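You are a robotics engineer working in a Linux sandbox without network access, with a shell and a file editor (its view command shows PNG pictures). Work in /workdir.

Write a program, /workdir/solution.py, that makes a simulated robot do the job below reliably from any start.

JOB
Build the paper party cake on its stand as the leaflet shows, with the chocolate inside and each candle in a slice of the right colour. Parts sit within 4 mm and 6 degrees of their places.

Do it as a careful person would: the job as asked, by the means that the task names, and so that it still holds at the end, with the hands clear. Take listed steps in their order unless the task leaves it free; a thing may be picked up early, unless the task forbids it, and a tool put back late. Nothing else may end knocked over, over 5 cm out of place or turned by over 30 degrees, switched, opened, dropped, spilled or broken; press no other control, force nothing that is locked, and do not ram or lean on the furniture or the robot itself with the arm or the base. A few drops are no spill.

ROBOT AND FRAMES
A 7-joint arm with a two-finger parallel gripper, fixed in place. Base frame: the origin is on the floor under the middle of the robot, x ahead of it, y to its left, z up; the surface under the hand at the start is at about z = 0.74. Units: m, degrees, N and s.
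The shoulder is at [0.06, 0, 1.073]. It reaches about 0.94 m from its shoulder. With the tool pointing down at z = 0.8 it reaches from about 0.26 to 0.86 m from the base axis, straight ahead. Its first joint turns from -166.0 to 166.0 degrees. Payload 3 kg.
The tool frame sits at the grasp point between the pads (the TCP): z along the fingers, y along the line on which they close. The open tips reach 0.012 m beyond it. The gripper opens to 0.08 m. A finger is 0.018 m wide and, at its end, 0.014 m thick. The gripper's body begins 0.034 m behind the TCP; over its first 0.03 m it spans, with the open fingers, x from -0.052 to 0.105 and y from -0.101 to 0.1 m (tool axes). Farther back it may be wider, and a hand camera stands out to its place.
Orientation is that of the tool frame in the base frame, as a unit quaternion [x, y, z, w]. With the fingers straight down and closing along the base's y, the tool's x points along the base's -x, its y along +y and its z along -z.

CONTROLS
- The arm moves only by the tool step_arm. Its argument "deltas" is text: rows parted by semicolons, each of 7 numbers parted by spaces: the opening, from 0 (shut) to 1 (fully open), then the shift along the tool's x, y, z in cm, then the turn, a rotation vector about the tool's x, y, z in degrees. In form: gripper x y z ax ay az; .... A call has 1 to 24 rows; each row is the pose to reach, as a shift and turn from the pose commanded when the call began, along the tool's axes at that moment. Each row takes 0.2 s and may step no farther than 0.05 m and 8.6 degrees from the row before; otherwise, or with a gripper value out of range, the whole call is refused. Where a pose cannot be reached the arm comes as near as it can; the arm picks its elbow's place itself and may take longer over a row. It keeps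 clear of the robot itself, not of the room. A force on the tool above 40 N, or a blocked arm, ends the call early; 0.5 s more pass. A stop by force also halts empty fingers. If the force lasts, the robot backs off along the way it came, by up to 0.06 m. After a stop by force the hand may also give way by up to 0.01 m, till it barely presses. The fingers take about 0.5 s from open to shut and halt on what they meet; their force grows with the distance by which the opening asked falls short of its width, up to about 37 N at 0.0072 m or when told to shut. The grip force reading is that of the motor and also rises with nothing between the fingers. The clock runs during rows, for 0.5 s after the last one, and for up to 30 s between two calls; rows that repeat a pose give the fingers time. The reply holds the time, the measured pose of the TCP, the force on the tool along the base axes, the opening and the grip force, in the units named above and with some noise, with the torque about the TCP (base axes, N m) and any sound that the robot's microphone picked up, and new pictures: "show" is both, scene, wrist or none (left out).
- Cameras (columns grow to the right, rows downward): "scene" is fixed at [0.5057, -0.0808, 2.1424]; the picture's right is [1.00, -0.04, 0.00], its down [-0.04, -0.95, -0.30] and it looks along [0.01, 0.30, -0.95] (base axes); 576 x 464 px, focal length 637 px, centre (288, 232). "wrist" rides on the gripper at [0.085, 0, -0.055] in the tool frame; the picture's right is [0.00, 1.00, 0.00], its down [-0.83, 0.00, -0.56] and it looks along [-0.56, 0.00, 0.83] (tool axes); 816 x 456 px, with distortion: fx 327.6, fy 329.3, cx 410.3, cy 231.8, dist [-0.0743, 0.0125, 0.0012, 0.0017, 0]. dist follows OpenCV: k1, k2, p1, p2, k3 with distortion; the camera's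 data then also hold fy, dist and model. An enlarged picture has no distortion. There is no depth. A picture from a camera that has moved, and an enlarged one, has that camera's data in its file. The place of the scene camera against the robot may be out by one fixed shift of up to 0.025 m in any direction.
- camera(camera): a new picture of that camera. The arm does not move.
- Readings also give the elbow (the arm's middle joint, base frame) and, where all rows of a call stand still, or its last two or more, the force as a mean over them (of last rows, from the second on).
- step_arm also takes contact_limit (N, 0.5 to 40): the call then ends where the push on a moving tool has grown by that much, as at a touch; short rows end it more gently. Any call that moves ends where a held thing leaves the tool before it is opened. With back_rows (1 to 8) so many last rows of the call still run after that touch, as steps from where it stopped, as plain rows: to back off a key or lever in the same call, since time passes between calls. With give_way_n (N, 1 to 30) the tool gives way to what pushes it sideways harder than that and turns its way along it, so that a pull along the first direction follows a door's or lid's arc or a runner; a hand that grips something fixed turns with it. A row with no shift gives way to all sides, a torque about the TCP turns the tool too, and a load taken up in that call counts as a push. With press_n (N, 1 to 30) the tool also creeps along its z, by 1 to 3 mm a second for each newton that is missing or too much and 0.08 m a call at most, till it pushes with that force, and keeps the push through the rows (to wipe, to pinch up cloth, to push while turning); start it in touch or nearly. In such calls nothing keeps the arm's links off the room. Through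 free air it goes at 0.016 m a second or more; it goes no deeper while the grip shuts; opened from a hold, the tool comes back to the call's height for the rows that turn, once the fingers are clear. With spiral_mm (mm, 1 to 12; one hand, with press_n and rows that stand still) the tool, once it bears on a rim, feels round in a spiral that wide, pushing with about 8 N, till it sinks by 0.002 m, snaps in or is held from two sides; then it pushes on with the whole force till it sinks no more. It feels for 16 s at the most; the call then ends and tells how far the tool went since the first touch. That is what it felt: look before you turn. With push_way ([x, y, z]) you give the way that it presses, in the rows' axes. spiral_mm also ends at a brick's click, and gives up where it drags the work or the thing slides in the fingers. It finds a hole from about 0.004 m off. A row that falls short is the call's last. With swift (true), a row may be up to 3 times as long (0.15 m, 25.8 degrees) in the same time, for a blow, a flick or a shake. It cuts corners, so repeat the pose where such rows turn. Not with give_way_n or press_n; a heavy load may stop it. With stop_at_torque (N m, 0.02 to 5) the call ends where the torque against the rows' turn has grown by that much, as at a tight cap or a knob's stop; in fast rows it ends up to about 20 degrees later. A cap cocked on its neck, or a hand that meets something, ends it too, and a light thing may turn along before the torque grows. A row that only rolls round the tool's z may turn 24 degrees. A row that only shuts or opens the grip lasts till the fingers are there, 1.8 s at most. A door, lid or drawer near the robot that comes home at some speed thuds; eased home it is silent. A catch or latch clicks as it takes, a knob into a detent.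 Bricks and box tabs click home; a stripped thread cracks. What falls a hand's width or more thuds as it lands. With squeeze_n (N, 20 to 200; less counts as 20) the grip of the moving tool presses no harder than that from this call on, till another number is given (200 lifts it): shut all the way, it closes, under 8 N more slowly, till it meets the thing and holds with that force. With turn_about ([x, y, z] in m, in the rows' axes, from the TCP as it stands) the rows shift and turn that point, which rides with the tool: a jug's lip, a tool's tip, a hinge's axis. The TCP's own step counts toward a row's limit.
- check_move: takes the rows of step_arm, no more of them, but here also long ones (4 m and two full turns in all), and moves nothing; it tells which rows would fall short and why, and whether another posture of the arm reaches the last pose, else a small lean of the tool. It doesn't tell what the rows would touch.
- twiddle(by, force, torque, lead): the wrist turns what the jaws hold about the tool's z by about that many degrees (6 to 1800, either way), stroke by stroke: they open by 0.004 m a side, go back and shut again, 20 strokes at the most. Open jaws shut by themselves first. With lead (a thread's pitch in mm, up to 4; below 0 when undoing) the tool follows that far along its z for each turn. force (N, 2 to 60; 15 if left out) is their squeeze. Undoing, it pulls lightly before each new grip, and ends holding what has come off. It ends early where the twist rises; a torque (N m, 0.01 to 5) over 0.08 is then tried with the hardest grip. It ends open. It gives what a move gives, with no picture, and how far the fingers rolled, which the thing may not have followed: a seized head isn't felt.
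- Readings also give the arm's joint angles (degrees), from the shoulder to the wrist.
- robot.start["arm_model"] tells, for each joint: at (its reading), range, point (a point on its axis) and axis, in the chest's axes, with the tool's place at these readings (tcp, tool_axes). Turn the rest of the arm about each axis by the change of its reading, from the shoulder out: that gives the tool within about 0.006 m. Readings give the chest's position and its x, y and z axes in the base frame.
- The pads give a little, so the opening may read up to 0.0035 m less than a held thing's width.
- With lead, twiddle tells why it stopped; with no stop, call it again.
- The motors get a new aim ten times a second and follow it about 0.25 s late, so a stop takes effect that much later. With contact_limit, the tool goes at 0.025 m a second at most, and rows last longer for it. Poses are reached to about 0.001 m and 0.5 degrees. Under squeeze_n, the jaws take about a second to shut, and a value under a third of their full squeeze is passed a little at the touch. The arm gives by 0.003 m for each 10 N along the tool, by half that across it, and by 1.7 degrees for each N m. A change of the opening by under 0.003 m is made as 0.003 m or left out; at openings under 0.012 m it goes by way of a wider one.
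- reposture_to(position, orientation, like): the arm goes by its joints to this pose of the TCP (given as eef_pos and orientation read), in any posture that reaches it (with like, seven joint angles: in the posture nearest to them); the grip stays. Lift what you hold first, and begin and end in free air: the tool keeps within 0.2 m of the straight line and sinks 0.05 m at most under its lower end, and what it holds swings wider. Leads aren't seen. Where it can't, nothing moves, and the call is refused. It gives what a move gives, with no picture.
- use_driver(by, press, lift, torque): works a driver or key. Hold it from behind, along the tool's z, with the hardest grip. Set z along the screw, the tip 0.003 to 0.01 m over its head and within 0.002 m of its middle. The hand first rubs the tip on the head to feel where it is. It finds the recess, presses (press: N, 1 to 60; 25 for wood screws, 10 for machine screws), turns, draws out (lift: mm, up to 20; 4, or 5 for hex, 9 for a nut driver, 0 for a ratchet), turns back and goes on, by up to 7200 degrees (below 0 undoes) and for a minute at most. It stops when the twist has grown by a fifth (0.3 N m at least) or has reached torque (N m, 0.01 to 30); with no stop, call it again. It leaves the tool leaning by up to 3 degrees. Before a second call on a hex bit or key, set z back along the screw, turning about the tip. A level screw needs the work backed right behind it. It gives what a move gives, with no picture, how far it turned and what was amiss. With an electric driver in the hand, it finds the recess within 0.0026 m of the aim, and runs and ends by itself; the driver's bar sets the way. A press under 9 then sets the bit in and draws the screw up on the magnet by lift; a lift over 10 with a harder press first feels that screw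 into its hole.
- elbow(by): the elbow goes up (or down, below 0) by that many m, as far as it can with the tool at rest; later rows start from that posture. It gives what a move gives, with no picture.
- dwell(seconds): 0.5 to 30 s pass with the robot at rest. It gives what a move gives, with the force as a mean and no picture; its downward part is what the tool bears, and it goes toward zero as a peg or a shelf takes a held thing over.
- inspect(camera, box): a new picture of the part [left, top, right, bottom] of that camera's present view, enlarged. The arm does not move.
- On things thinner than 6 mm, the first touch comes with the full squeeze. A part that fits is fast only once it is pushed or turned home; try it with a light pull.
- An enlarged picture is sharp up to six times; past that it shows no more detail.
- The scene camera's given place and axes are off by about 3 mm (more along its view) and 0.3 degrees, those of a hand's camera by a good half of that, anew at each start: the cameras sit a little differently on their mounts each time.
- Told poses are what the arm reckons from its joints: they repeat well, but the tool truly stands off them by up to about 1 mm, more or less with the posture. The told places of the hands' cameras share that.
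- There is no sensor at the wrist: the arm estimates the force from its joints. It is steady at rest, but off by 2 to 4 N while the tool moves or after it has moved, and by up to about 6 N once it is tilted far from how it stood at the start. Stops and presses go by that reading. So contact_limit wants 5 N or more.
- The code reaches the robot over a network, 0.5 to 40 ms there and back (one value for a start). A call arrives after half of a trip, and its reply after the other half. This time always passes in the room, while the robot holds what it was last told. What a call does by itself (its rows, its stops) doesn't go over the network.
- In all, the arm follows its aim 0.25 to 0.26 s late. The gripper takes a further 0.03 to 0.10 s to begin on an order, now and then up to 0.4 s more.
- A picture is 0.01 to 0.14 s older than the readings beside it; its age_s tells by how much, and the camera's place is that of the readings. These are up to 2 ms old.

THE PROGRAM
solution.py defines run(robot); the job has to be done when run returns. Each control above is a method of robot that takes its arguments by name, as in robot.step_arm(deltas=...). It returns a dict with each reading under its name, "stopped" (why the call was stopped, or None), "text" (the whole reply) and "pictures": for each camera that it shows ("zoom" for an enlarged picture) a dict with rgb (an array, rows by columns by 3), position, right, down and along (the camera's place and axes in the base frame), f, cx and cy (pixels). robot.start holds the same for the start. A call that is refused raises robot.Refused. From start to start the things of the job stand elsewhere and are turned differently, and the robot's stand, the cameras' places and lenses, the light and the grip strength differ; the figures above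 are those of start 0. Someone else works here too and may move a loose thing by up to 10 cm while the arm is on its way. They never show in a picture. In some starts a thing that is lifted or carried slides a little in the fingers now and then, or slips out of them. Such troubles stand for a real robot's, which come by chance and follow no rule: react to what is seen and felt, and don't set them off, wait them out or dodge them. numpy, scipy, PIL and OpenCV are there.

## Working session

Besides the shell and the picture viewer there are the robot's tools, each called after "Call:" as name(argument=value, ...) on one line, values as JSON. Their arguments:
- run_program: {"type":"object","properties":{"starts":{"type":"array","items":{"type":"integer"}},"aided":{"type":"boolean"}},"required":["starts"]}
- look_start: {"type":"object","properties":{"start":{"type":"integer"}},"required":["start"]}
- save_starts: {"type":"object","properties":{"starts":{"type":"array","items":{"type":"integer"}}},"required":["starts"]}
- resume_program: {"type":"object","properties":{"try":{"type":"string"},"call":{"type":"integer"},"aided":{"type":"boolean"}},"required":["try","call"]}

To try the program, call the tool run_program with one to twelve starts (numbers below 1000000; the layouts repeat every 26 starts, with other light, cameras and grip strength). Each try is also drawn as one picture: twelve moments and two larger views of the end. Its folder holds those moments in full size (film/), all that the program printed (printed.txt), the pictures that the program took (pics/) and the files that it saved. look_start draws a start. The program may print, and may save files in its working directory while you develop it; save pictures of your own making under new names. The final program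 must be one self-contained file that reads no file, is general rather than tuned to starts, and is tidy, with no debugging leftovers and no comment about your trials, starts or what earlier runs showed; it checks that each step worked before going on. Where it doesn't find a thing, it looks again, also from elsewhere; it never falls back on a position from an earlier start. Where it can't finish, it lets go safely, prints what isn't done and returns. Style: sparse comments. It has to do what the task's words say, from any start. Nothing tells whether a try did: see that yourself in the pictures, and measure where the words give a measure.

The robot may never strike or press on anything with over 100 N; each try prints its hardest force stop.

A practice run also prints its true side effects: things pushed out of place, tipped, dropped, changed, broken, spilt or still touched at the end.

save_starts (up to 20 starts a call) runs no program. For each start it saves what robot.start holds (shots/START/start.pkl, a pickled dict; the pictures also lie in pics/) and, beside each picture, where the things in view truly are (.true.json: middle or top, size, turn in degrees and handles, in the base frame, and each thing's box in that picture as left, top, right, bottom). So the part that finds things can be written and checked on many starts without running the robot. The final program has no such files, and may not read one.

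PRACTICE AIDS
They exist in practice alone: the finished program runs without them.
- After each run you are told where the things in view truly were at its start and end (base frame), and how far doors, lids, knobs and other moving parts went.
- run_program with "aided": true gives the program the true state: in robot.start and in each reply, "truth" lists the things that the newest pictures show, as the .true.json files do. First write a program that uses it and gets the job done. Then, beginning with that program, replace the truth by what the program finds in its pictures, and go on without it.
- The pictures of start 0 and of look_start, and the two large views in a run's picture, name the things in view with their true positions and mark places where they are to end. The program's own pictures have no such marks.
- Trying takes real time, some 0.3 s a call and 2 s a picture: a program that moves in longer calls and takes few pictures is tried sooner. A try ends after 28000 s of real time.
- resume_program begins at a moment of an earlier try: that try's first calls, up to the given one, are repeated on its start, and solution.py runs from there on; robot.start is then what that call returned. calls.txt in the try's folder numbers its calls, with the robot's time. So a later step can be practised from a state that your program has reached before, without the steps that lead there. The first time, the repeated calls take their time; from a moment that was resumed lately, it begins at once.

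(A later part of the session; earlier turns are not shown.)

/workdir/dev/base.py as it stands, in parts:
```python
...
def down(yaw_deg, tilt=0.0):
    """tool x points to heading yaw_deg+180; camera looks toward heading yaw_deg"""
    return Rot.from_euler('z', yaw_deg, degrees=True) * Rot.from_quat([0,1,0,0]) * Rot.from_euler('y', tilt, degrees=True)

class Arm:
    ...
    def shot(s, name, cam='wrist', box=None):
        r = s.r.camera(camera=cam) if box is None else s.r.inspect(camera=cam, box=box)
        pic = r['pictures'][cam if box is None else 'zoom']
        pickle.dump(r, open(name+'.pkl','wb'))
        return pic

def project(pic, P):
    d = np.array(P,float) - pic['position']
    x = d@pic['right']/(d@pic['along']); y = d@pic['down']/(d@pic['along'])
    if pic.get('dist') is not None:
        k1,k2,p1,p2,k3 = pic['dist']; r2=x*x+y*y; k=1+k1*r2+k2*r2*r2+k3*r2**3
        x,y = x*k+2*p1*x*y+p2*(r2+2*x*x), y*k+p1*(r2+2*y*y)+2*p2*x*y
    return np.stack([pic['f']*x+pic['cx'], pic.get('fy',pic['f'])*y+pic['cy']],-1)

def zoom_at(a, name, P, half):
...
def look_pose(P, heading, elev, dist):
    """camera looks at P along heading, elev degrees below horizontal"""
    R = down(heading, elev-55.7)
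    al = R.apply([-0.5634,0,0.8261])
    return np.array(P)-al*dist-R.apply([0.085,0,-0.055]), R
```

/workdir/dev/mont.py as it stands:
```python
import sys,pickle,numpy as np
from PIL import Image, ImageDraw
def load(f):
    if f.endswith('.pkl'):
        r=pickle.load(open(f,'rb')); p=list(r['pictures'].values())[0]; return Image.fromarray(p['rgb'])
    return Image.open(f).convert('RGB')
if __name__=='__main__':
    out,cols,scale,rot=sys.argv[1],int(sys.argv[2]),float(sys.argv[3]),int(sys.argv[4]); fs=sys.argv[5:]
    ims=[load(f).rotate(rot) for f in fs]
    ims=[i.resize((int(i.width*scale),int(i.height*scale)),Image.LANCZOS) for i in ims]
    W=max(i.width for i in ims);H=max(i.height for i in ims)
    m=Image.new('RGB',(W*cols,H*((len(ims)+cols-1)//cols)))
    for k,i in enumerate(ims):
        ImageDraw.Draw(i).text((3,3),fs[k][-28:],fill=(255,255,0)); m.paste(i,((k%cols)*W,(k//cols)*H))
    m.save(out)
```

View /tmp/m0.png

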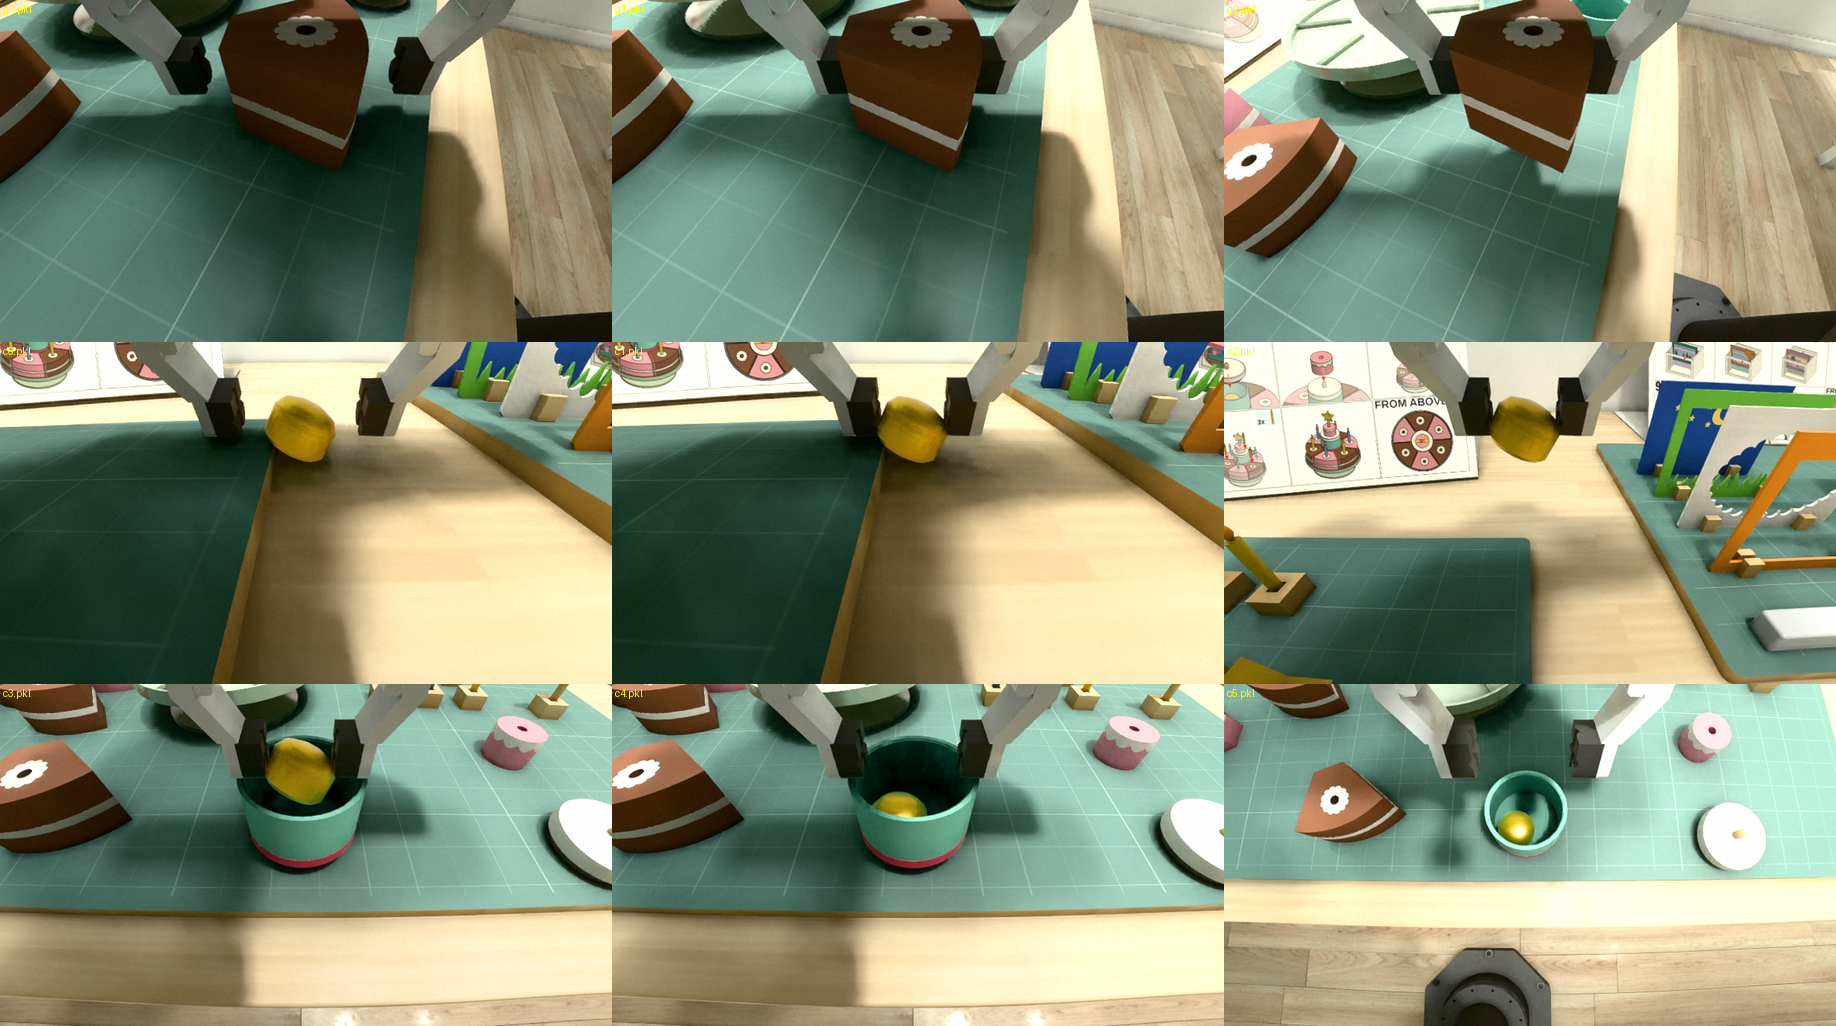

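View /tmp/m1.png

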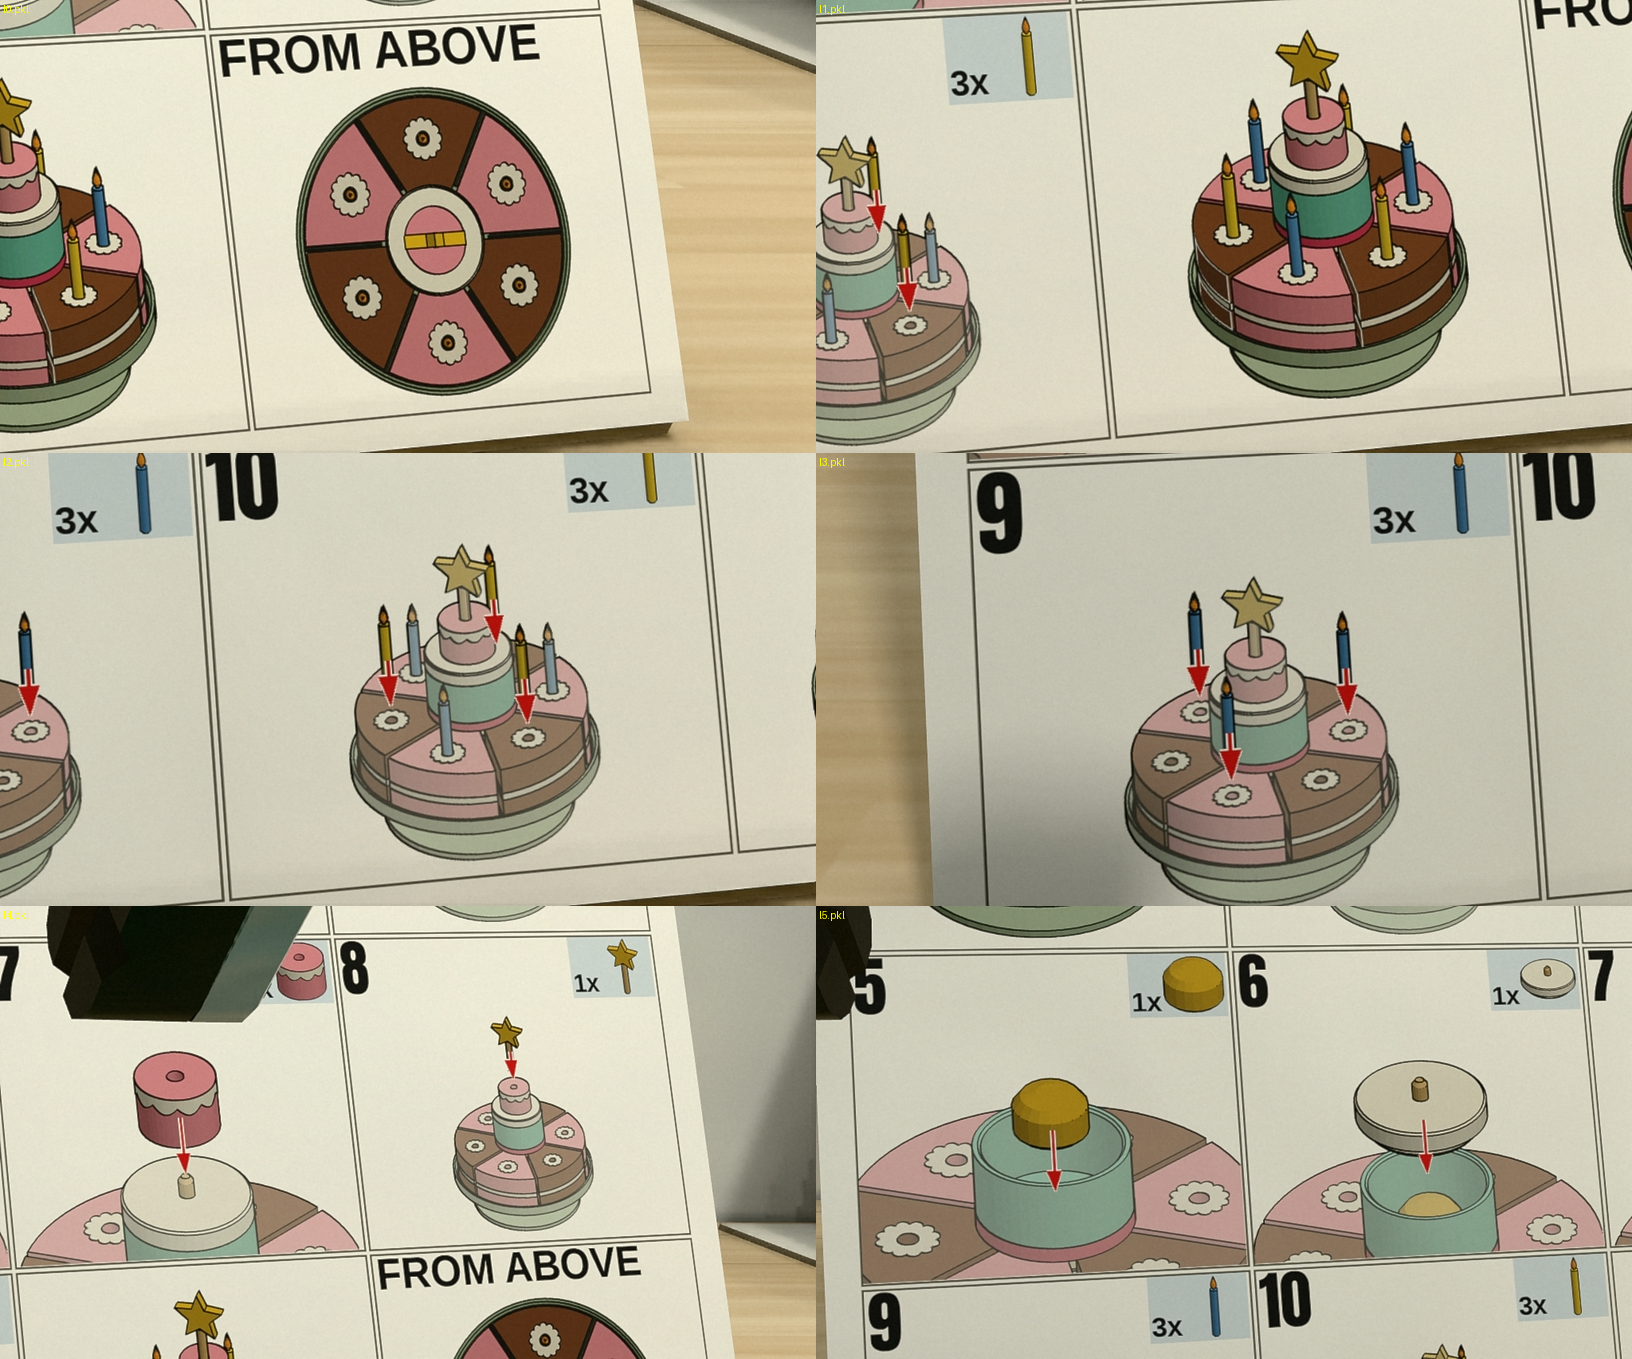

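```bash
cd /workdir; cat dev/base.py > solution.py; cat >> solution.py <<'EOF'

def run(robot):
    cp=np.array(robot.start['eef_pos']); cR=Rot.from_quat(robot.start['orientation'])
    def go(p,R,n,hold,**kw):
        nonlocal cp,cR
        d=cR.inv().apply(np.array(p)-cp); rv=(cR.inv()*R).as_rotvec(degrees=True)
        ks=[min(1,(k+1)/n) for k in range(n+hold)]
        r=robot.step_arm(deltas=';'.join('1 '+' '.join('%.4f'%v for v in [*(d*100*k),*(rv*k)]) for k in ks),**kw)
        cp,cR=np.array(p),R
        return r
    def show(tag,r):
        print('%-10s %6.1f'%(tag,r['clock']),np.round((np.array(r['eef_pos'])-cp)*1000,1),np.round((Rot.from_quat(r['orientation'])*cR.inv()).as_rotvec(degrees=True),2),r['force'],r['stopped'])
    P=np.array([0.55,0.44,0.90]);R=down(45)
    show('arr',go(P,R,12,0))
    for name,n,hold,kw in [('fast',2,0,{}),('hold',2,6,{}),('slow',15,0,{}),('slowhold',15,5,{}),('cl',4,0,dict(contact_limit=8))]:
        for k in range(3):
            show(name+' dn',go(P-[0,0,0.03],R,n,hold,**kw))
            show(name+' up',go(P,R,n,hold,**kw))
    for k in range(12): show('1mm dn',go(P-[0,0,0.001*(k+1)],R,1,0))
    for k in range(6): show('2mm dn',go(P-[0,0,0.012+0.002*(k+1)],R,2,1))
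    Q=cp.copy()
    for k in range(12): show('.5 x',go(Q+[0.0005*(k+1),0,0],R,1,1))
    Q=cp.copy()
    for k in range(6): show('same',go(Q,R,1,3))
    for k in range(6):
        go(Q+[0,0,0.003],R,1,0); show('wig',go(Q,R,1,0))
EOF
```

```text
(no output)
```

Call:
run_program(starts=[0])

```text
start 0: the program ran to its end; ended at 122 s after 79 calls; force stops 0; side effects: none; picture: runs/008_start0/film.png
truly, at the start (base frame, m): cake slice box middle [0.452, 0.551, 0.768], turned -45.0 degrees; paper candle middle [0.658, 0.339, 0.782], turned -45.0 degrees; cake slice box middle [0.35, 0.352, 0.768], turned -25.0 degrees; paper candle middle [0.689, 0.308, 0.782], turned -45.0 degrees; cake slice box middle [0.186, 0.607, 0.768], turned 160.0 degrees; paper candle middle [0.651, 0.269, 0.782], turned -45.0 degrees; cake slice box middle [0.392, 0.491, 0.768], turned -45.0 degrees; paper candle middle [0.721, 0.276, 0.782], turned -45.0 degrees; cake slice box middle [0.287, 0.538, 0.768], turned -139.0 degrees; paper candle middle [0.619, 0.301, 0.782], turned -45.0 degrees; cake slice box middle [0.362, 0.612, 0.768], turned -79.0 degrees; paper candle middle [0.682, 0.237, 0.782], turned -45.0 degrees; round tier box middle [0.445, 0.238, 0.771], turned 75.0 degrees; foil-wrapped chocolate middle [0.862, 0.181, 0.754], turned 7.0 degrees; round tier lid middle [0.563, 0.103, 0.761], turned -33.0 degrees; small top tier middle [0.618, 0.178, 0.761], turned -128.0 degrees
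truly, at the end (base frame, m): cake slice box middle [0.452, 0.551, 0.768], turned -45.0 degrees; paper candle middle [0.658, 0.339, 0.782], turned -45.0 degrees; cake slice box middle [0.35, 0.352, 0.768], turned -25.0 degrees; paper candle middle [0.689, 0.308, 0.782], turned -45.0 degrees; cake slice box middle [0.186, 0.607, 0.768], turned 160.0 degrees; paper candle middle [0.651, 0.269, 0.782], turned -45.0 degrees; cake slice box middle [0.392, 0.491, 0.768], turned -45.0 degrees; paper candle middle [0.721, 0.276, 0.782], turned -45.0 degrees; cake slice box middle [0.287, 0.538, 0.768], turned -139.0 degrees; paper candle middle [0.619, 0.301, 0.782], turned -45.0 degrees; cake slice box middle [0.362, 0.612, 0.768], turned -79.0 degrees; paper candle middle [0.682, 0.237, 0.782], turned -45.0 degrees; round tier box middle [0.445, 0.238, 0.771], turned 75.0 degrees; foil-wrapped chocolate middle [0.862, 0.181, 0.754], turned 7.0 degrees; round tier lid middle [0.563, 0.103, 0.761], turned -33.0 degrees; small top tier middle [0.618, 0.178, 0.761], turned -128.0 degrees
1mm dn       86.7 [-0.4  0.  -0.3] [-0.04  0.11 -0.23] [-1.3, -1.7, 0.4] None
1mm dn       87.4 [-0.4  0.2 -0.4] [-0.04  0.11 -0.23] [-1.4, -1.2, 0.5] None
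1mm dn       88.1 [-0.3  0.1 -0.4] [-0.04  0.11 -0.23] [-1.6, -0.8, 0.2] None
2mm dn       89.2 [-0.3  0.1  0.5] [-0.04  0.11 -0.23] [-1.1, 0.0, 0.7] None
2mm dn       90.3 [-0.5  0.3  0.3] [-0.04  0.11 -0.08] [-1.5, 0.4, 0.6] None
2mm dn       91.4 [-0.3  0.4 -0.1] [-0.04  0.11 -0.18] [-1.6, -0.1, 0.8] None
2mm dn       92.5 [-0.4  0.3 -0.6] [-0.04  0.11 -0.08] [-2.1, 0.3, 0.7] None
2mm dn       93.7 [-0.3  0.5 -0.4] [-0.04  0.11 -0.23] [-1.8, -0.3, 0.4] None
2mm dn       94.8 [-0.4 -0.5  0.2] [-0.04  0.11 -0.23] [-1.6, 0.9, 0.7] None
.5 x         95.7 [ 0.2 -0.7  0.3] [-0.04  0.11 -0.23] [-1.3, 0.6, 0.1] None
.5 x         96.6 [-0.4 -0.6  0.3] [-0.04  0.11 -0.23] [-1.4, 0.6, 0.1] None
.5 x         97.5 [0.  0.4 0.3] [-0.04  0.11 -0.08] [-1.1, 0.7, 0.1] None
.5 x         98.4 [-0.5  0.4  0.4] [-0.04  0.11 -0.23] [-1.1, 0.8, 0.2] None
.5 x         99.3 [0.2 0.5 0.3] [-0.04  0.11 -0.23] [-0.9, 0.8, 0.5] None
.5 x        100.2 [0.9 0.3 0.1] [-0.04  0.11 -0.23] [-0.6, 0.7, 0.6] None
.5 x        101.1 [0.3 0.3 0.2] [-0.04  0.11 -0.23] [-0.7, 0.8, 0.6] None
.5 x        102.0 [0.7 0.4 0.3] [-0.04  0.11 -0.23] [-1.2, 0.2, 1.0] None
.5 x        103.0 [0.1 0.5 0.4] [-0.04  0.11 -0.23] [-1.2, 0.3, 1.0] None
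.5 x        103.9 [0.6 0.4 0.5] [-0.04  0.11 -0.23] [-1.6, 0.4, 0.7] None
.5 x        104.8 [0.1 0.5 0.7] [-0.04  0.11 -0.23] [-1.6, 0.4, 0.7] None
.5 x        105.7 [0.5 0.2 0.4] [-0.04  0.11 -0.23] [-1.9, 0.5, 0.7] None
same        107.0 [0.5 0.2 0.5] [-0.04  0.11 -0.23] [-1.9, 0.6, 0.8] None
same        108.3 [0.5 0.2 0.5] [-0.04  0.11 -0.23] [-1.9, 0.6, 0.6] None
same        109.6 [0.5 0.2 0.5] [-0.04  0.11 -0.23] [-1.9, 0.6, 0.7] None
same        110.9 [0.5 0.2 0.5] [-0.04  0.11 -0.23] [-1.8, 0.6, 0.7] None
same        112.2 [0.5 0.2 0.5] [-0.04  0.11 -0.23] [-1.9, 0.5, 0.7] None
same        113.5 [0.5 0.2 0.5] [-0.04  0.11 -0.23] [-1.8, 0.5, 0.7] None
wig         115.0 [ 0.5  0.3 -0.1] [-0.04  0.11 -0.23] [-1.9, -0.4, 1.9] None
wig         116.4 [ 0.5  0.5 -0.2] [-0.04  0.11 -0.23] [-1.0, -0.1, 0.2] None
wig         117.8 [0.8 0.3 0.2] [-0.04  0.11 -0.23] [-1.1, 0.3, 0.6] None
wig         119.2 [ 0.8  0.2 -0.3] [-0.04  0.11 -0.23] [-0.5, 0.4, 1.6] None
wig         120.6 [ 0.5  0.2 -0.4] [-0.04  0.11 -0.23] [-0.6, 1.4, 1.3] None
wig         122.1 [ 0.6  0.1 -0.1] [-0.04  0.11 -0.23] [-0.5, 1.6, 0.7] None
```

```bash
cd /workdir; d=$(ls -d runs/* | tail -1); cat $d/printed.txt
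```

```text
arr           2.9 [-0.8  0.  -0.3] [-0.19  0.17  0.03] [-0.2, -0.6, 1.7] None
fast dn       3.8 [ 0.   0.2 -0.3] [-0.04  0.11 -0.23] [0.2, -1.3, 2.6] None
fast up       4.8 [-0.3  0.2  0.2] [-0.04  0.11 -0.08] [-0.2, -0.9, -0.7] None
fast dn       5.7 [-0.2  0.5  0. ] [-0.04  0.11 -0.23] [-2.3, -1.7, 0.8] None
fast up       6.6 [-0.4  0.3  0. ] [-0.04  0.11 -0.08] [-1.4, 0.2, -1.6] None
fast dn       7.5 [-0.1  0.3  0.3] [-0.04  0.11 -0.23] [-1.3, -0.4, 1.0] None
fast up       8.4 [-0.5  0.3 -0.4] [-0.04  0.11 -0.23] [-0.4, -2.6, 0.1] None
hold dn      10.5 [-0.5  0.2 -0.1] [-0.04  0.11 -0.23] [0.6, 0.3, 1.1] None
hold up      12.6 [-0.8  0.4 -0.5] [-0.04  0.11 -0.23] [0.6, 0.3, -2.9] None
hold dn      14.7 [-1.  -0.1 -0.2] [-0.04  0.11 -0.08] [-2.5, -1.4, -0.9] None
hold up      16.8 [ 0.  -0.2 -0.4] [-0.04  0.11 -0.23] [-1.3, 0.2, -1.6] None
hold dn      18.9 [-0.4 -0.1 -0.2] [-0.04  0.11 -0.08] [-2.4, 0.0, -0.4] None
hold up      21.1 [-0.3 -0.1 -0.1] [-0.04  0.11 -0.23] [-0.3, -1.2, 1.0] None
slow dn      24.6 [-0.5  0.1  0.2] [-0.04  0.11 -0.08] [-2.4, -3.3, 2.0] None
slow up      28.1 [-0.2 -0.4 -0.3] [-0.04  0.11 -0.23] [-2.8, -2.3, 0.6] None
slow dn      31.6 [-0.4  0.1  0.1] [-0.04  0.11 -0.08] [0.3, -0.7, 1.4] None
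slow up      35.1 [-0.3 -0.2 -0.1] [-0.04  0.11 -0.23] [-0.9, 1.4, 0.0] None
slow dn      38.6 [ 0.  -0.1  0.5] [-0.04  0.11 -0.23] [0.5, -1.1, 0.4] None
slow up      42.1 [-0.6  0.2 -0.1] [-0.04  0.11 -0.23] [-1.3, 0.5, 0.7] None
slowhold dn   46.6 [-0.5 -0.2 -0.1] [-0.04  0.11 -0.23] [-1.1, -2.2, 1.7] None
slowhold up   51.1 [-0.6 -0.2 -0.2] [-0.04  0.11 -0.23] [-0.3, -0.6, 0.6] None
slowhold dn   55.6 [-0.3 -0.2  0.8] [-0.04  0.11 -0.23] [-1.7, -1.4, 1.7] None
slowhold up   60.1 [-0.3  0.1 -0.1] [-0.04  0.11 -0.23] [-2.3, 0.2, -0.3] None
slowhold dn   64.7 [-0.3 -0.1  0.1] [-0.04  0.11 -0.23] [-1.9, 0.5, 1.5] None
slowhold up   69.2 [ 0.2 -0.1  0.4] [-0.04  0.11 -0.23] [-0.3, -2.0, -0.7] None
cl dn        70.9 [ 0.1 -0.2 -0.1] [-0.04  0.11 -0.23] [-1.1, 0.9, -2.4] None
cl up        72.6 [0.4 0.  0.1] [-0.04  0.11 -0.23] [-1.9, -0.2, -2.3] None
cl dn        74.3 [ 0.2 -0.3  0.1] [-0.04  0.11 -0.08] [-1.2, 0.8, 0.8] None
cl up        76.0 [-0.7 -0.2  0.2] [-0.04  0.11 -0.23] [-0.8, -2.2, -0.1] None
cl dn        77.7 [-0.3 -0.2  0.2] [-0.04  0.11 -0.08] [-1.1, -1.9, 0.9] None
cl up        79.4 [-0.6  0.  -0.2] [-0.04  0.11 -0.23] [-0.8, -1.1, -1.1] None
1mm dn       80.1 [-0.5  0.  -0.3] [-0.04  0.11 -0.23] [-0.9, -1.2, -1.0] None
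1mm dn       80.8 [-0.5  0.2 -0.5] [-0.04  0.11 -0.23] [-0.6, -1.2, -0.9] None
1mm dn       81.7 [-0.4 -0.2 -0.6] [-0.04  0.11 -0.23] [-0.5, -1.1, -0.8] None
1mm dn       82.4 [-0.5 -0.2  0.5] [-0.04  0.11 -0.23] [-0.6, -1.1, -0.6] None
1mm dn       83.1 [-0.5  0.   0.2] [-0.04  0.11 -0.23] [-0.7, -1.7, -0.3] None
1mm dn       83.8 [-0.7  0.   0.1] [-0.04  0.11 -0.23] [-0.9, -1.2, -0.2] None
1mm dn       84.5 [-0.8  0.   0. ] [-0.04  0.11 -0.23] [-0.9, -1.1, 0.2] None
1mm dn       85.3 [-0.5  0.   0. ] [-0.04  0.11 -0.23] [-1.3, -1.3, 0.3] None
1mm dn       86.0 [ 0.2  0.  -0.5] [-0.04  0.11 -0.23] [-1.3, -1.6, 0.2] None
1mm dn       86.7 [-0.4  0.  -0.3] [-0.04  0.11 -0.23] [-1.3, -1.7, 0.4] None
1mm dn       87.4 [-0.4  0.2 -0.4] [-0.04  0.11 -0.23] [-1.4, -1.2, 0.5] None
1mm dn       88.1 [-0.3  0.1 -0.4] [-0.04  0.11 -0.23] [-1.6, -0.8, 0.2] None
2mm dn       89.2 [-0.3  0.1  0.5] [-0.04  0.11 -0.23] [-1.1, 0.0, 0.7] None
2mm dn       90.3 [-0.5  0.3  0.3] [-0.04  0.11 -0.08] [-1.5, 0.4, 0.6] None
2mm dn       91.4 [-0.3  0.4 -0.1] [-0.04  0.11 -0.18] [-1.6, -0.1, 0.8] None
2mm dn       92.5 [-0.4  0.3 -0.6] [-0.04  0.11 -0.08] [-2.1, 0.3, 0.7] None
2mm dn       93.7 [-0.3  0.5 -0.4] [-0.04  0.11 -0.23] [-1.8, -0.3, 0.4] None
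2mm dn       94.8 [-0.4 -0.5  0.2] [-0.04  0.11 -0.23] [-1.6, 0.9, 0.7] None
.5 x         95.7 [ 0.2 -0.7  0.3] [-0.04  0.11 -0.23] [-1.3, 0.6, 0.1] None
.5 x         96.6 [-0.4 -0.6  0.3] [-0.04  0.11 -0.23] [-1.4, 0.6, 0.1] None
.5 x         97.5 [0.  0.4 0.3] [-0.04  0.11 -0.08] [-1.1, 0.7, 0.1] None
.5 x         98.4 [-0.5  0.4  0.4] [-0.04  0.11 -0.23] [-1.1, 0.8, 0.2] None
.5 x         99.3 [0.2 0.5 0.3] [-0.04  0.11 -0.23] [-0.9, 0.8, 0.5] None
.5 x        100.2 [0.9 0.3 0.1] [-0.04  0.11 -0.23] [-0.6, 0.7, 0.6] None
.5 x        101.1 [0.3 0.3 0.2] [-0.04  0.11 -0.23] [-0.7, 0.8, 0.6] None
.5 x        102.0 [0.7 0.4 0.3] [-0.04  0.11 -0.23] [-1.2, 0.2, 1.0] None
.5 x        103.0 [0.1 0.5 0.4] [-0.04  0.11 -0.23] [-1.2, 0.3, 1.0] None
.5 x        103.9 [0.6 0.4 0.5] [-0.04  0.11 -0.23] [-1.6, 0.4, 0.7] None
.5 x        104.8 [0.1 0.5 0.7] [-0.04  0.11 -0.23] [-1.6, 0.4, 0.7] None
.5 x        105.7 [0.5 0.2 0.4] [-0.04  0.11 -0.23] [-1.9, 0.5, 0.7] None
same        107.0 [0.5 0.2 0.5] [-0.04  0.11 -0.23] [-1.9, 0.6, 0.8] None
same        108.3 [0.5 0.2 0.5] [-0.04  0.11 -0.23] [-1.9, 0.6, 0.6] None
same        109.6 [0.5 0.2 0.5] [-0.04  0.11 -0.23] [-1.9, 0.6, 0.7] None
same        110.9 [0.5 0.2 0.5] [-0.04  0.11 -0.23] [-1.8, 0.6, 0.7] None
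same        112.2 [0.5 0.2 0.5] [-0.04  0.11 -0.23] [-1.9, 0.5, 0.7] None
same        113.5 [0.5 0.2 0.5] [-0.04  0.11 -0.23] [-1.8, 0.5, 0.7] None
wig         115.0 [ 0.5  0.3 -0.1] [-0.04  0.11 -0.23] [-1.9, -0.4, 1.9] None
wig         116.4 [ 0.5  0.5 -0.2] [-0.04  0.11 -0.23] [-1.0, -0.1, 0.2] None
wig         117.8 [0.8 0.3 0.2] [-0.04  0.11 -0.23] [-1.1, 0.3, 0.6] None
wig         119.2 [ 0.8  0.2 -0.3] [-0.04  0.11 -0.23] [-0.5, 0.4, 1.6] None
wig         120.6 [ 0.5  0.2 -0.4] [-0.04  0.11 -0.23] [-0.6, 1.4, 1.3] None
wig         122.1 [ 0.6  0.1 -0.1] [-0.04  0.11 -0.23] [-0.5, 1.6, 0.7] None
```

```bash
cd /workdir; cat dev/base.py > solution.py; cat >> solution.py <<'EOF'

def run(robot):
    a = Arm(robot)
    a.go([0.5,0.4,1.0],down(45))
    def view(name,P,hd,el,d,half,up=False):
        p,R=look_pose(P,hd,el,d)
        if up:
            a.go([*a.p[:2],0.97]); a.go([*p[:2],0.97],R)
        r=a.go(p,R,hold=2)
        print(name,r['stopped'],r['eef_pos'])
        zoom_at(a,name,P,half)
    S=[0.516,0.403,0.785]
    for k,(hd,el) in enumerate([(-45,56),(0,80),(45,56),(45,35),(90,75),(135,56),(180,56),(215,80)]):
        view('st%d'%k,S,hd,el,0.24,0.09)
    view('rim0',[0.516+0.053,0.403-0.053,0.785],45,56,0.17,0.025)
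    view('rim1',[0.516+0.053,0.403-0.053,0.785],45,30,0.2,0.025)
    view('rim2',[0.516+0.053,0.403-0.053,0.785],45,88,0.17,0.025)
    S=[0.35,0.352,0.775]
    for k,(hd,el) in enumerate([(-45,56),(45,85),(135,40)]):
        view('sl%d'%k,S,hd,el,0.2,0.045,k==0)
    for n,S,h in [('box',[0.445,0.238,0.775],0.04),('lid',[0.563,0.103,0.763],0.035),('top',[0.618,0.178,0.763],0.028),('star',[0.732,0.173,0.783],0.042),('cand',[0.619,0.301,0.783],0.042)]:
        for k,(hd,el) in enumerate([(45,22),(-20,45),(100,80)]):
            view(n+'%d'%k,S,hd,el,0.26 if el<30 else 0.2,h,k==0)
    S=np.array([0.619,0.301,0.795]); R=down(45,20)
    a.go(S+[0,0,0.08],R,g=0.3); a.go(S,R,step=0.02,hold=2); zoom_at(a,'c0',S-[0,0,0.015],0.04)
    r=a.go(S,R,g=0.0,hold=5,squeeze_n=20); print(r['text']); zoom_at(a,'c1',S-[0,0,0.015],0.04)
    r=a.go(S+[0,0,0.08],R,step=0.02); zoom_at(a,'c2',a.p-[0,0,0.015],0.04); zoom_at(a,'c3',a.p-[0,0,0.045],0.01)
    sc=robot.start['pictures']['scene']
    a.go([0.6,0.3,0.95],down(135,-40))
    u,w=project(sc,a.p); a.shot('c4','scene',[int(u-48),int(w-39),int(u+48),int(w+39)])
    a.go([0.6,0.3,0.95],down(45,20))
    # into a slice on the mat, blind
    H=np.array([0.35,0.352,0.787])+Rot.from_euler('z',-25,degrees=True).apply([0,-0.003,0])
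    a.go(H+[0,0,0.1],R); a.go(H+[0,0,0.05],R,step=0.02); zoom_at(a,'c5',H,0.02)
    r=a.go(H+[0,0,0.02],R,step=0.003,contact_limit=5); print(r['text']); zoom_at(a,'c6',H,0.02)
EOF
```

```text
(no output)
```

Call:
run_program(starts=[0])

```text
start 0: the program did not end by itself; ended at 42723 s after 46932 calls; force stops 0; side effects: none; picture: runs/009_start0/film.png
truly, at the start (base frame, m): cake slice box middle [0.452, 0.551, 0.768], turned -45.0 degrees; paper candle middle [0.658, 0.339, 0.782], turned -45.0 degrees; cake slice box middle [0.35, 0.352, 0.768], turned -25.0 degrees; paper candle middle [0.689, 0.308, 0.782], turned -45.0 degrees; cake slice box middle [0.186, 0.607, 0.768], turned 160.0 degrees; paper candle middle [0.651, 0.269, 0.782], turned -45.0 degrees; cake slice box middle [0.392, 0.491, 0.768], turned -45.0 degrees; paper candle middle [0.721, 0.276, 0.782], turned -45.0 degrees; cake slice box middle [0.287, 0.538, 0.768], turned -139.0 degrees; paper candle middle [0.619, 0.301, 0.782], turned -45.0 degrees; cake slice box middle [0.362, 0.612, 0.768], turned -79.0 degrees; paper candle middle [0.682, 0.237, 0.782], turned -45.0 degrees; round tier box middle [0.445, 0.238, 0.771], turned 75.0 degrees; foil-wrapped chocolate middle [0.862, 0.181, 0.754], turned 7.0 degrees; round tier lid middle [0.563, 0.103, 0.761], turned -33.0 degrees; small top tier middle [0.618, 0.178, 0.761], turned -128.0 degrees
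truly, at the end (base frame, m): cake slice box middle [0.452, 0.551, 0.768], turned -45.0 degrees; cake slice box middle [0.35, 0.352, 0.768], turned -25.0 degrees; cake slice box middle [0.186, 0.607, 0.768], turned 160.0 degrees; cake slice box middle [0.392, 0.491, 0.768], turned -45.0 degrees; cake slice box middle [0.287, 0.538, 0.768], turned -139.0 degrees; cake slice box middle [0.362, 0.612, 0.768], turned -79.0 degrees; round tier box middle [0.445, 0.238, 0.771], turned 75.0 degrees; foil-wrapped chocolate middle [0.862, 0.181, 0.754], turned 7.0 degrees; round tier lid middle [0.563, 0.103, 0.761], turned -33.0 degrees; small top tier middle [0.618, 0.178, 0.761], turned -128.0 degrees; star topper middle [0.732, 0.173, 0.783], turned -45.0 degrees; cake project board middle [0.481, 0.368, 0.751], turned -45.0 degrees; cake stand middle [0.516, 0.403, 0.77], turned -45.0 degrees
st0 None [0.4808, 0.4384, 0.9286]
st1 None [0.5293, 0.4026, 0.9358]
st2 None [0.4816, 0.3681, 0.9286]
st3 None [0.4468, 0.3347, 0.9018]
st4 None [0.5151, 0.4024, 0.9364]
st5 None [0.5513, 0.3686, 0.9283]
st6 None [0.5656, 0.403, 0.9284]
st7 None [0.5051, 0.3958, 0.936]
rim0 None [0.5612, 0.3425, 0.8703]
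rim1 None [0.5181, 0.2985, 0.8727]
rim2 None [0.5939, 0.3762, 0.8631]
sl0 None [0.3312, 0.3709, 0.8859]
sl1 None [0.3707, 0.373, 0.8848]
sl2 None [0.3897, 0.3116, 0.8735]
box0 None [0.3542, 0.1699, 0.9686]
box1 None [0.4006, 0.2533, 0.8777]
box2 None [0.4411, 0.2587, 0.8869]
lid0 None [0.4646, 0.0039, 0.8613]
lid1 None [0.5173, 0.1196, 0.8675]
lid2 None [0.5598, 0.1221, 0.8745]
top0 None [0.5192, 0.0792, 0.8618]
top1 None [0.5545, 0.1547, 0.8642]
top2 None [0.5546, 0.1542, 0.864]
star0 None [0.633, 0.0734, 0.8831]
star1 None [0.6573, 0.1256, 0.8835]
star2 None [0.6563, 0.1256, 0.8833]
cand0 None [0.5206, 0.2024, 0.8825]
cand1 None [0.5261, 0.2116, 0.8836]
cand2 None [0.545, 0.2357, 0.886]
clock: 93.6
eef_pos: [0.5449, 0.2355, 0.8833]
orientation: [-0.441, 0.88, 0.043, 0.172]
force: [-2.3, -0.5, 1.0]
wrist_torque: [-0.03, -0.13, -0.11]
opening: 0.0
grip_force: 28.9
joint angles: [164.0, -37.7, -125.4, 111.8, 128.5, -32.7, -164.8]
elbow: [0.301, 0.001, 1.2939]
out of reach, approached as far as the arm can: row 1 (row 1: joint 1, 6 at its end (1 is at the shoulder); short by 0.022 m and 7.0 degrees)
joints allow a turn about the tool's z of: [280.0, -40.0]
chest position: [-0.0001, -0.0001, 1.073]
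chest axes: [[1.0, 0.0, 0.0], [0.0, 1.0, 0.0], [0.0, 0.0, 1.0]]
```

```bash
cd /workdir; d=$(ls -d runs/* | tail -1); echo $d; cd $d;  python3 ../../dev/mont.py /tmp/m0.png 2 1 180 rim?.pkl cand0.pkl c?.pkl star0.pkl
```

```text
runs/009_start0
```

View /tmp/m0.png

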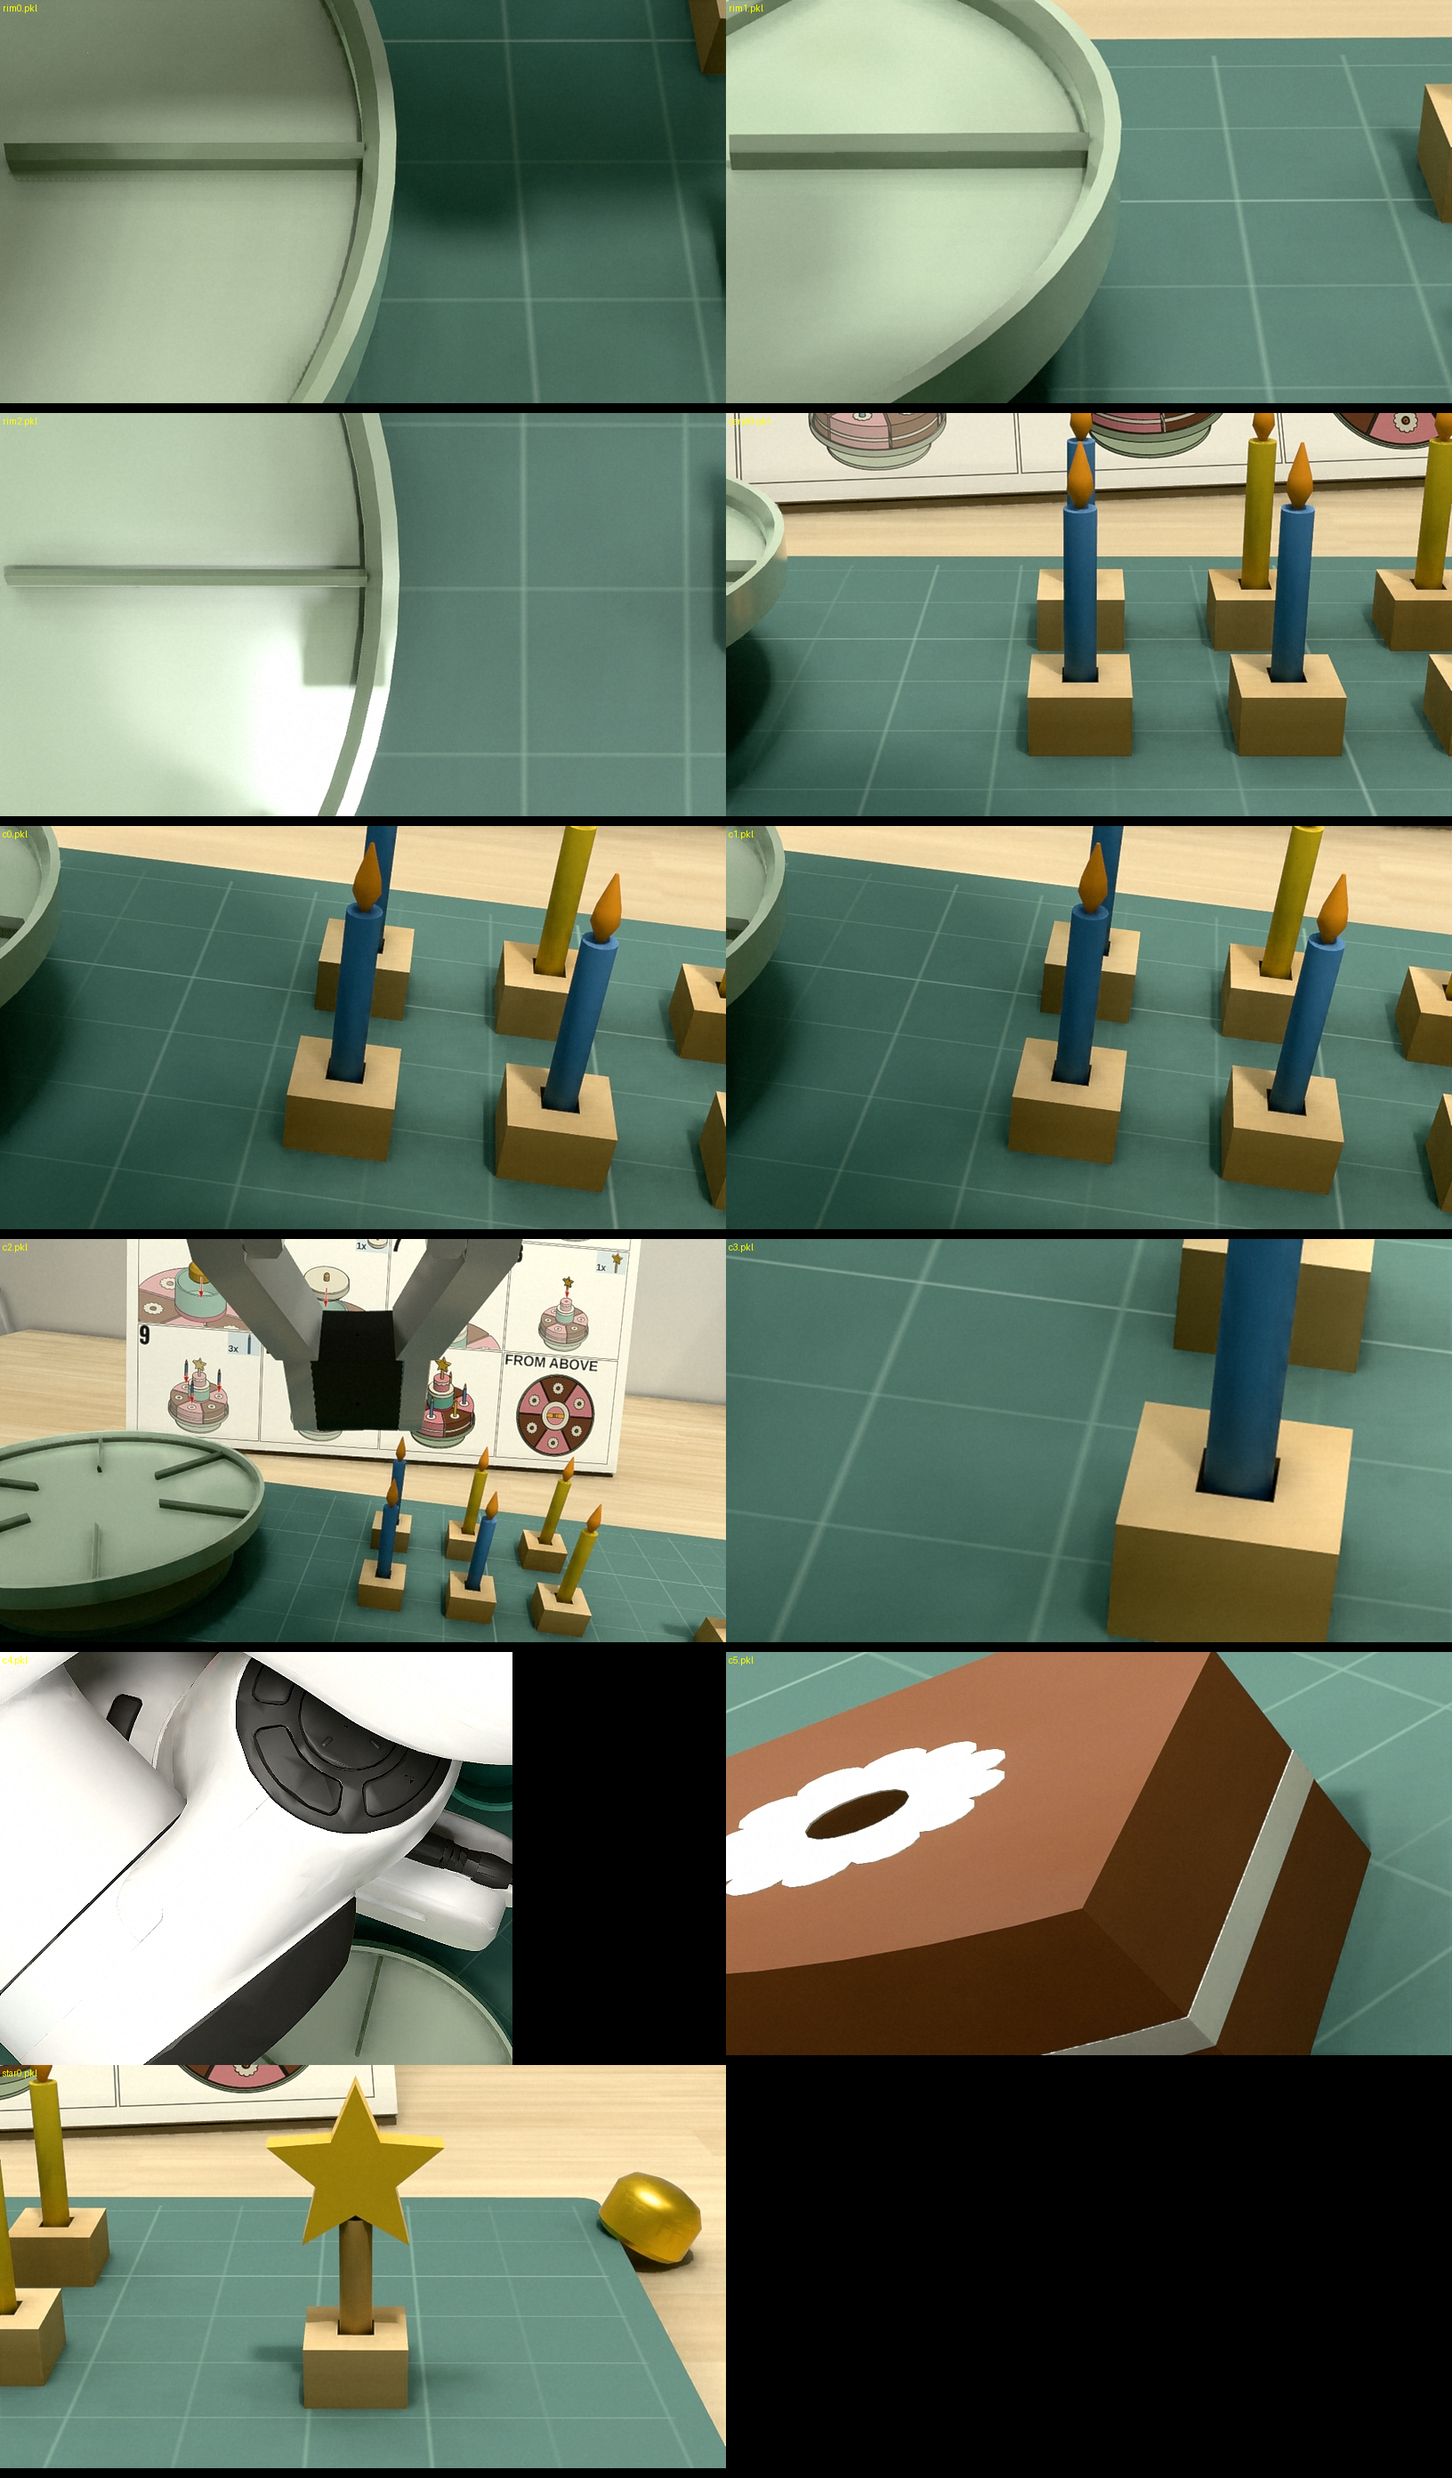

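```bash
cd /workdir; ls runs/009_start0; sed -n '95,125p' runs/009_start0/calls.txt; du -sh runs; df -h /workdir | tail -1
```

```text
box0.pkl
box1.pkl
box2.pkl
c0.pkl
c1.pkl
c2.pkl
c3.pkl
c4.pkl
c5.pkl
calls.txt
cand0.pkl
cand1.pkl
cand2.pkl
film
film.png
lid0.pkl
lid1.pkl
lid2.pkl
pics
printed.txt
rim0.pkl
rim1.pkl
rim2.pkl
sl0.pkl
sl1.pkl
sl2.pkl
solution.py
st0.pkl
st1.pkl
st2.pkl
st3.pkl
st4.pkl
st5.pkl
st6.pkl
st7.pkl
star0.pkl
star1.pkl
star2.pkl
top0.pkl
top1.pkl
top2.pkl
95 109.0 s step_arm
96 109.9 s step_arm
97 110.8 s step_arm
98 111.7 s step_arm
99 112.6 s step_arm
100 113.5 s step_arm
101 114.5 s step_arm
102 115.4 s step_arm
103 116.3 s step_arm
104 117.2 s step_arm
105 118.1 s step_arm
106 119.0 s step_arm
107 119.9 s step_arm
108 120.8 s step_arm
109 121.7 s step_arm
110 122.6 s step_arm
111 123.5 s step_arm
112 124.5 s step_arm
113 125.4 s step_arm
114 126.3 s step_arm
115 127.2 s step_arm
116 128.1 s step_arm
117 129.0 s step_arm
118 129.9 s step_arm
119 130.8 s step_arm
120 131.7 s step_arm
121 132.7 s step_arm
122 133.6 s step_arm
123 134.5 s step_arm
124 135.4 s step_arm
125 136.3 s step_arm
177M	runs
/dev/vda        252G  1.6G   80G   2% /
```

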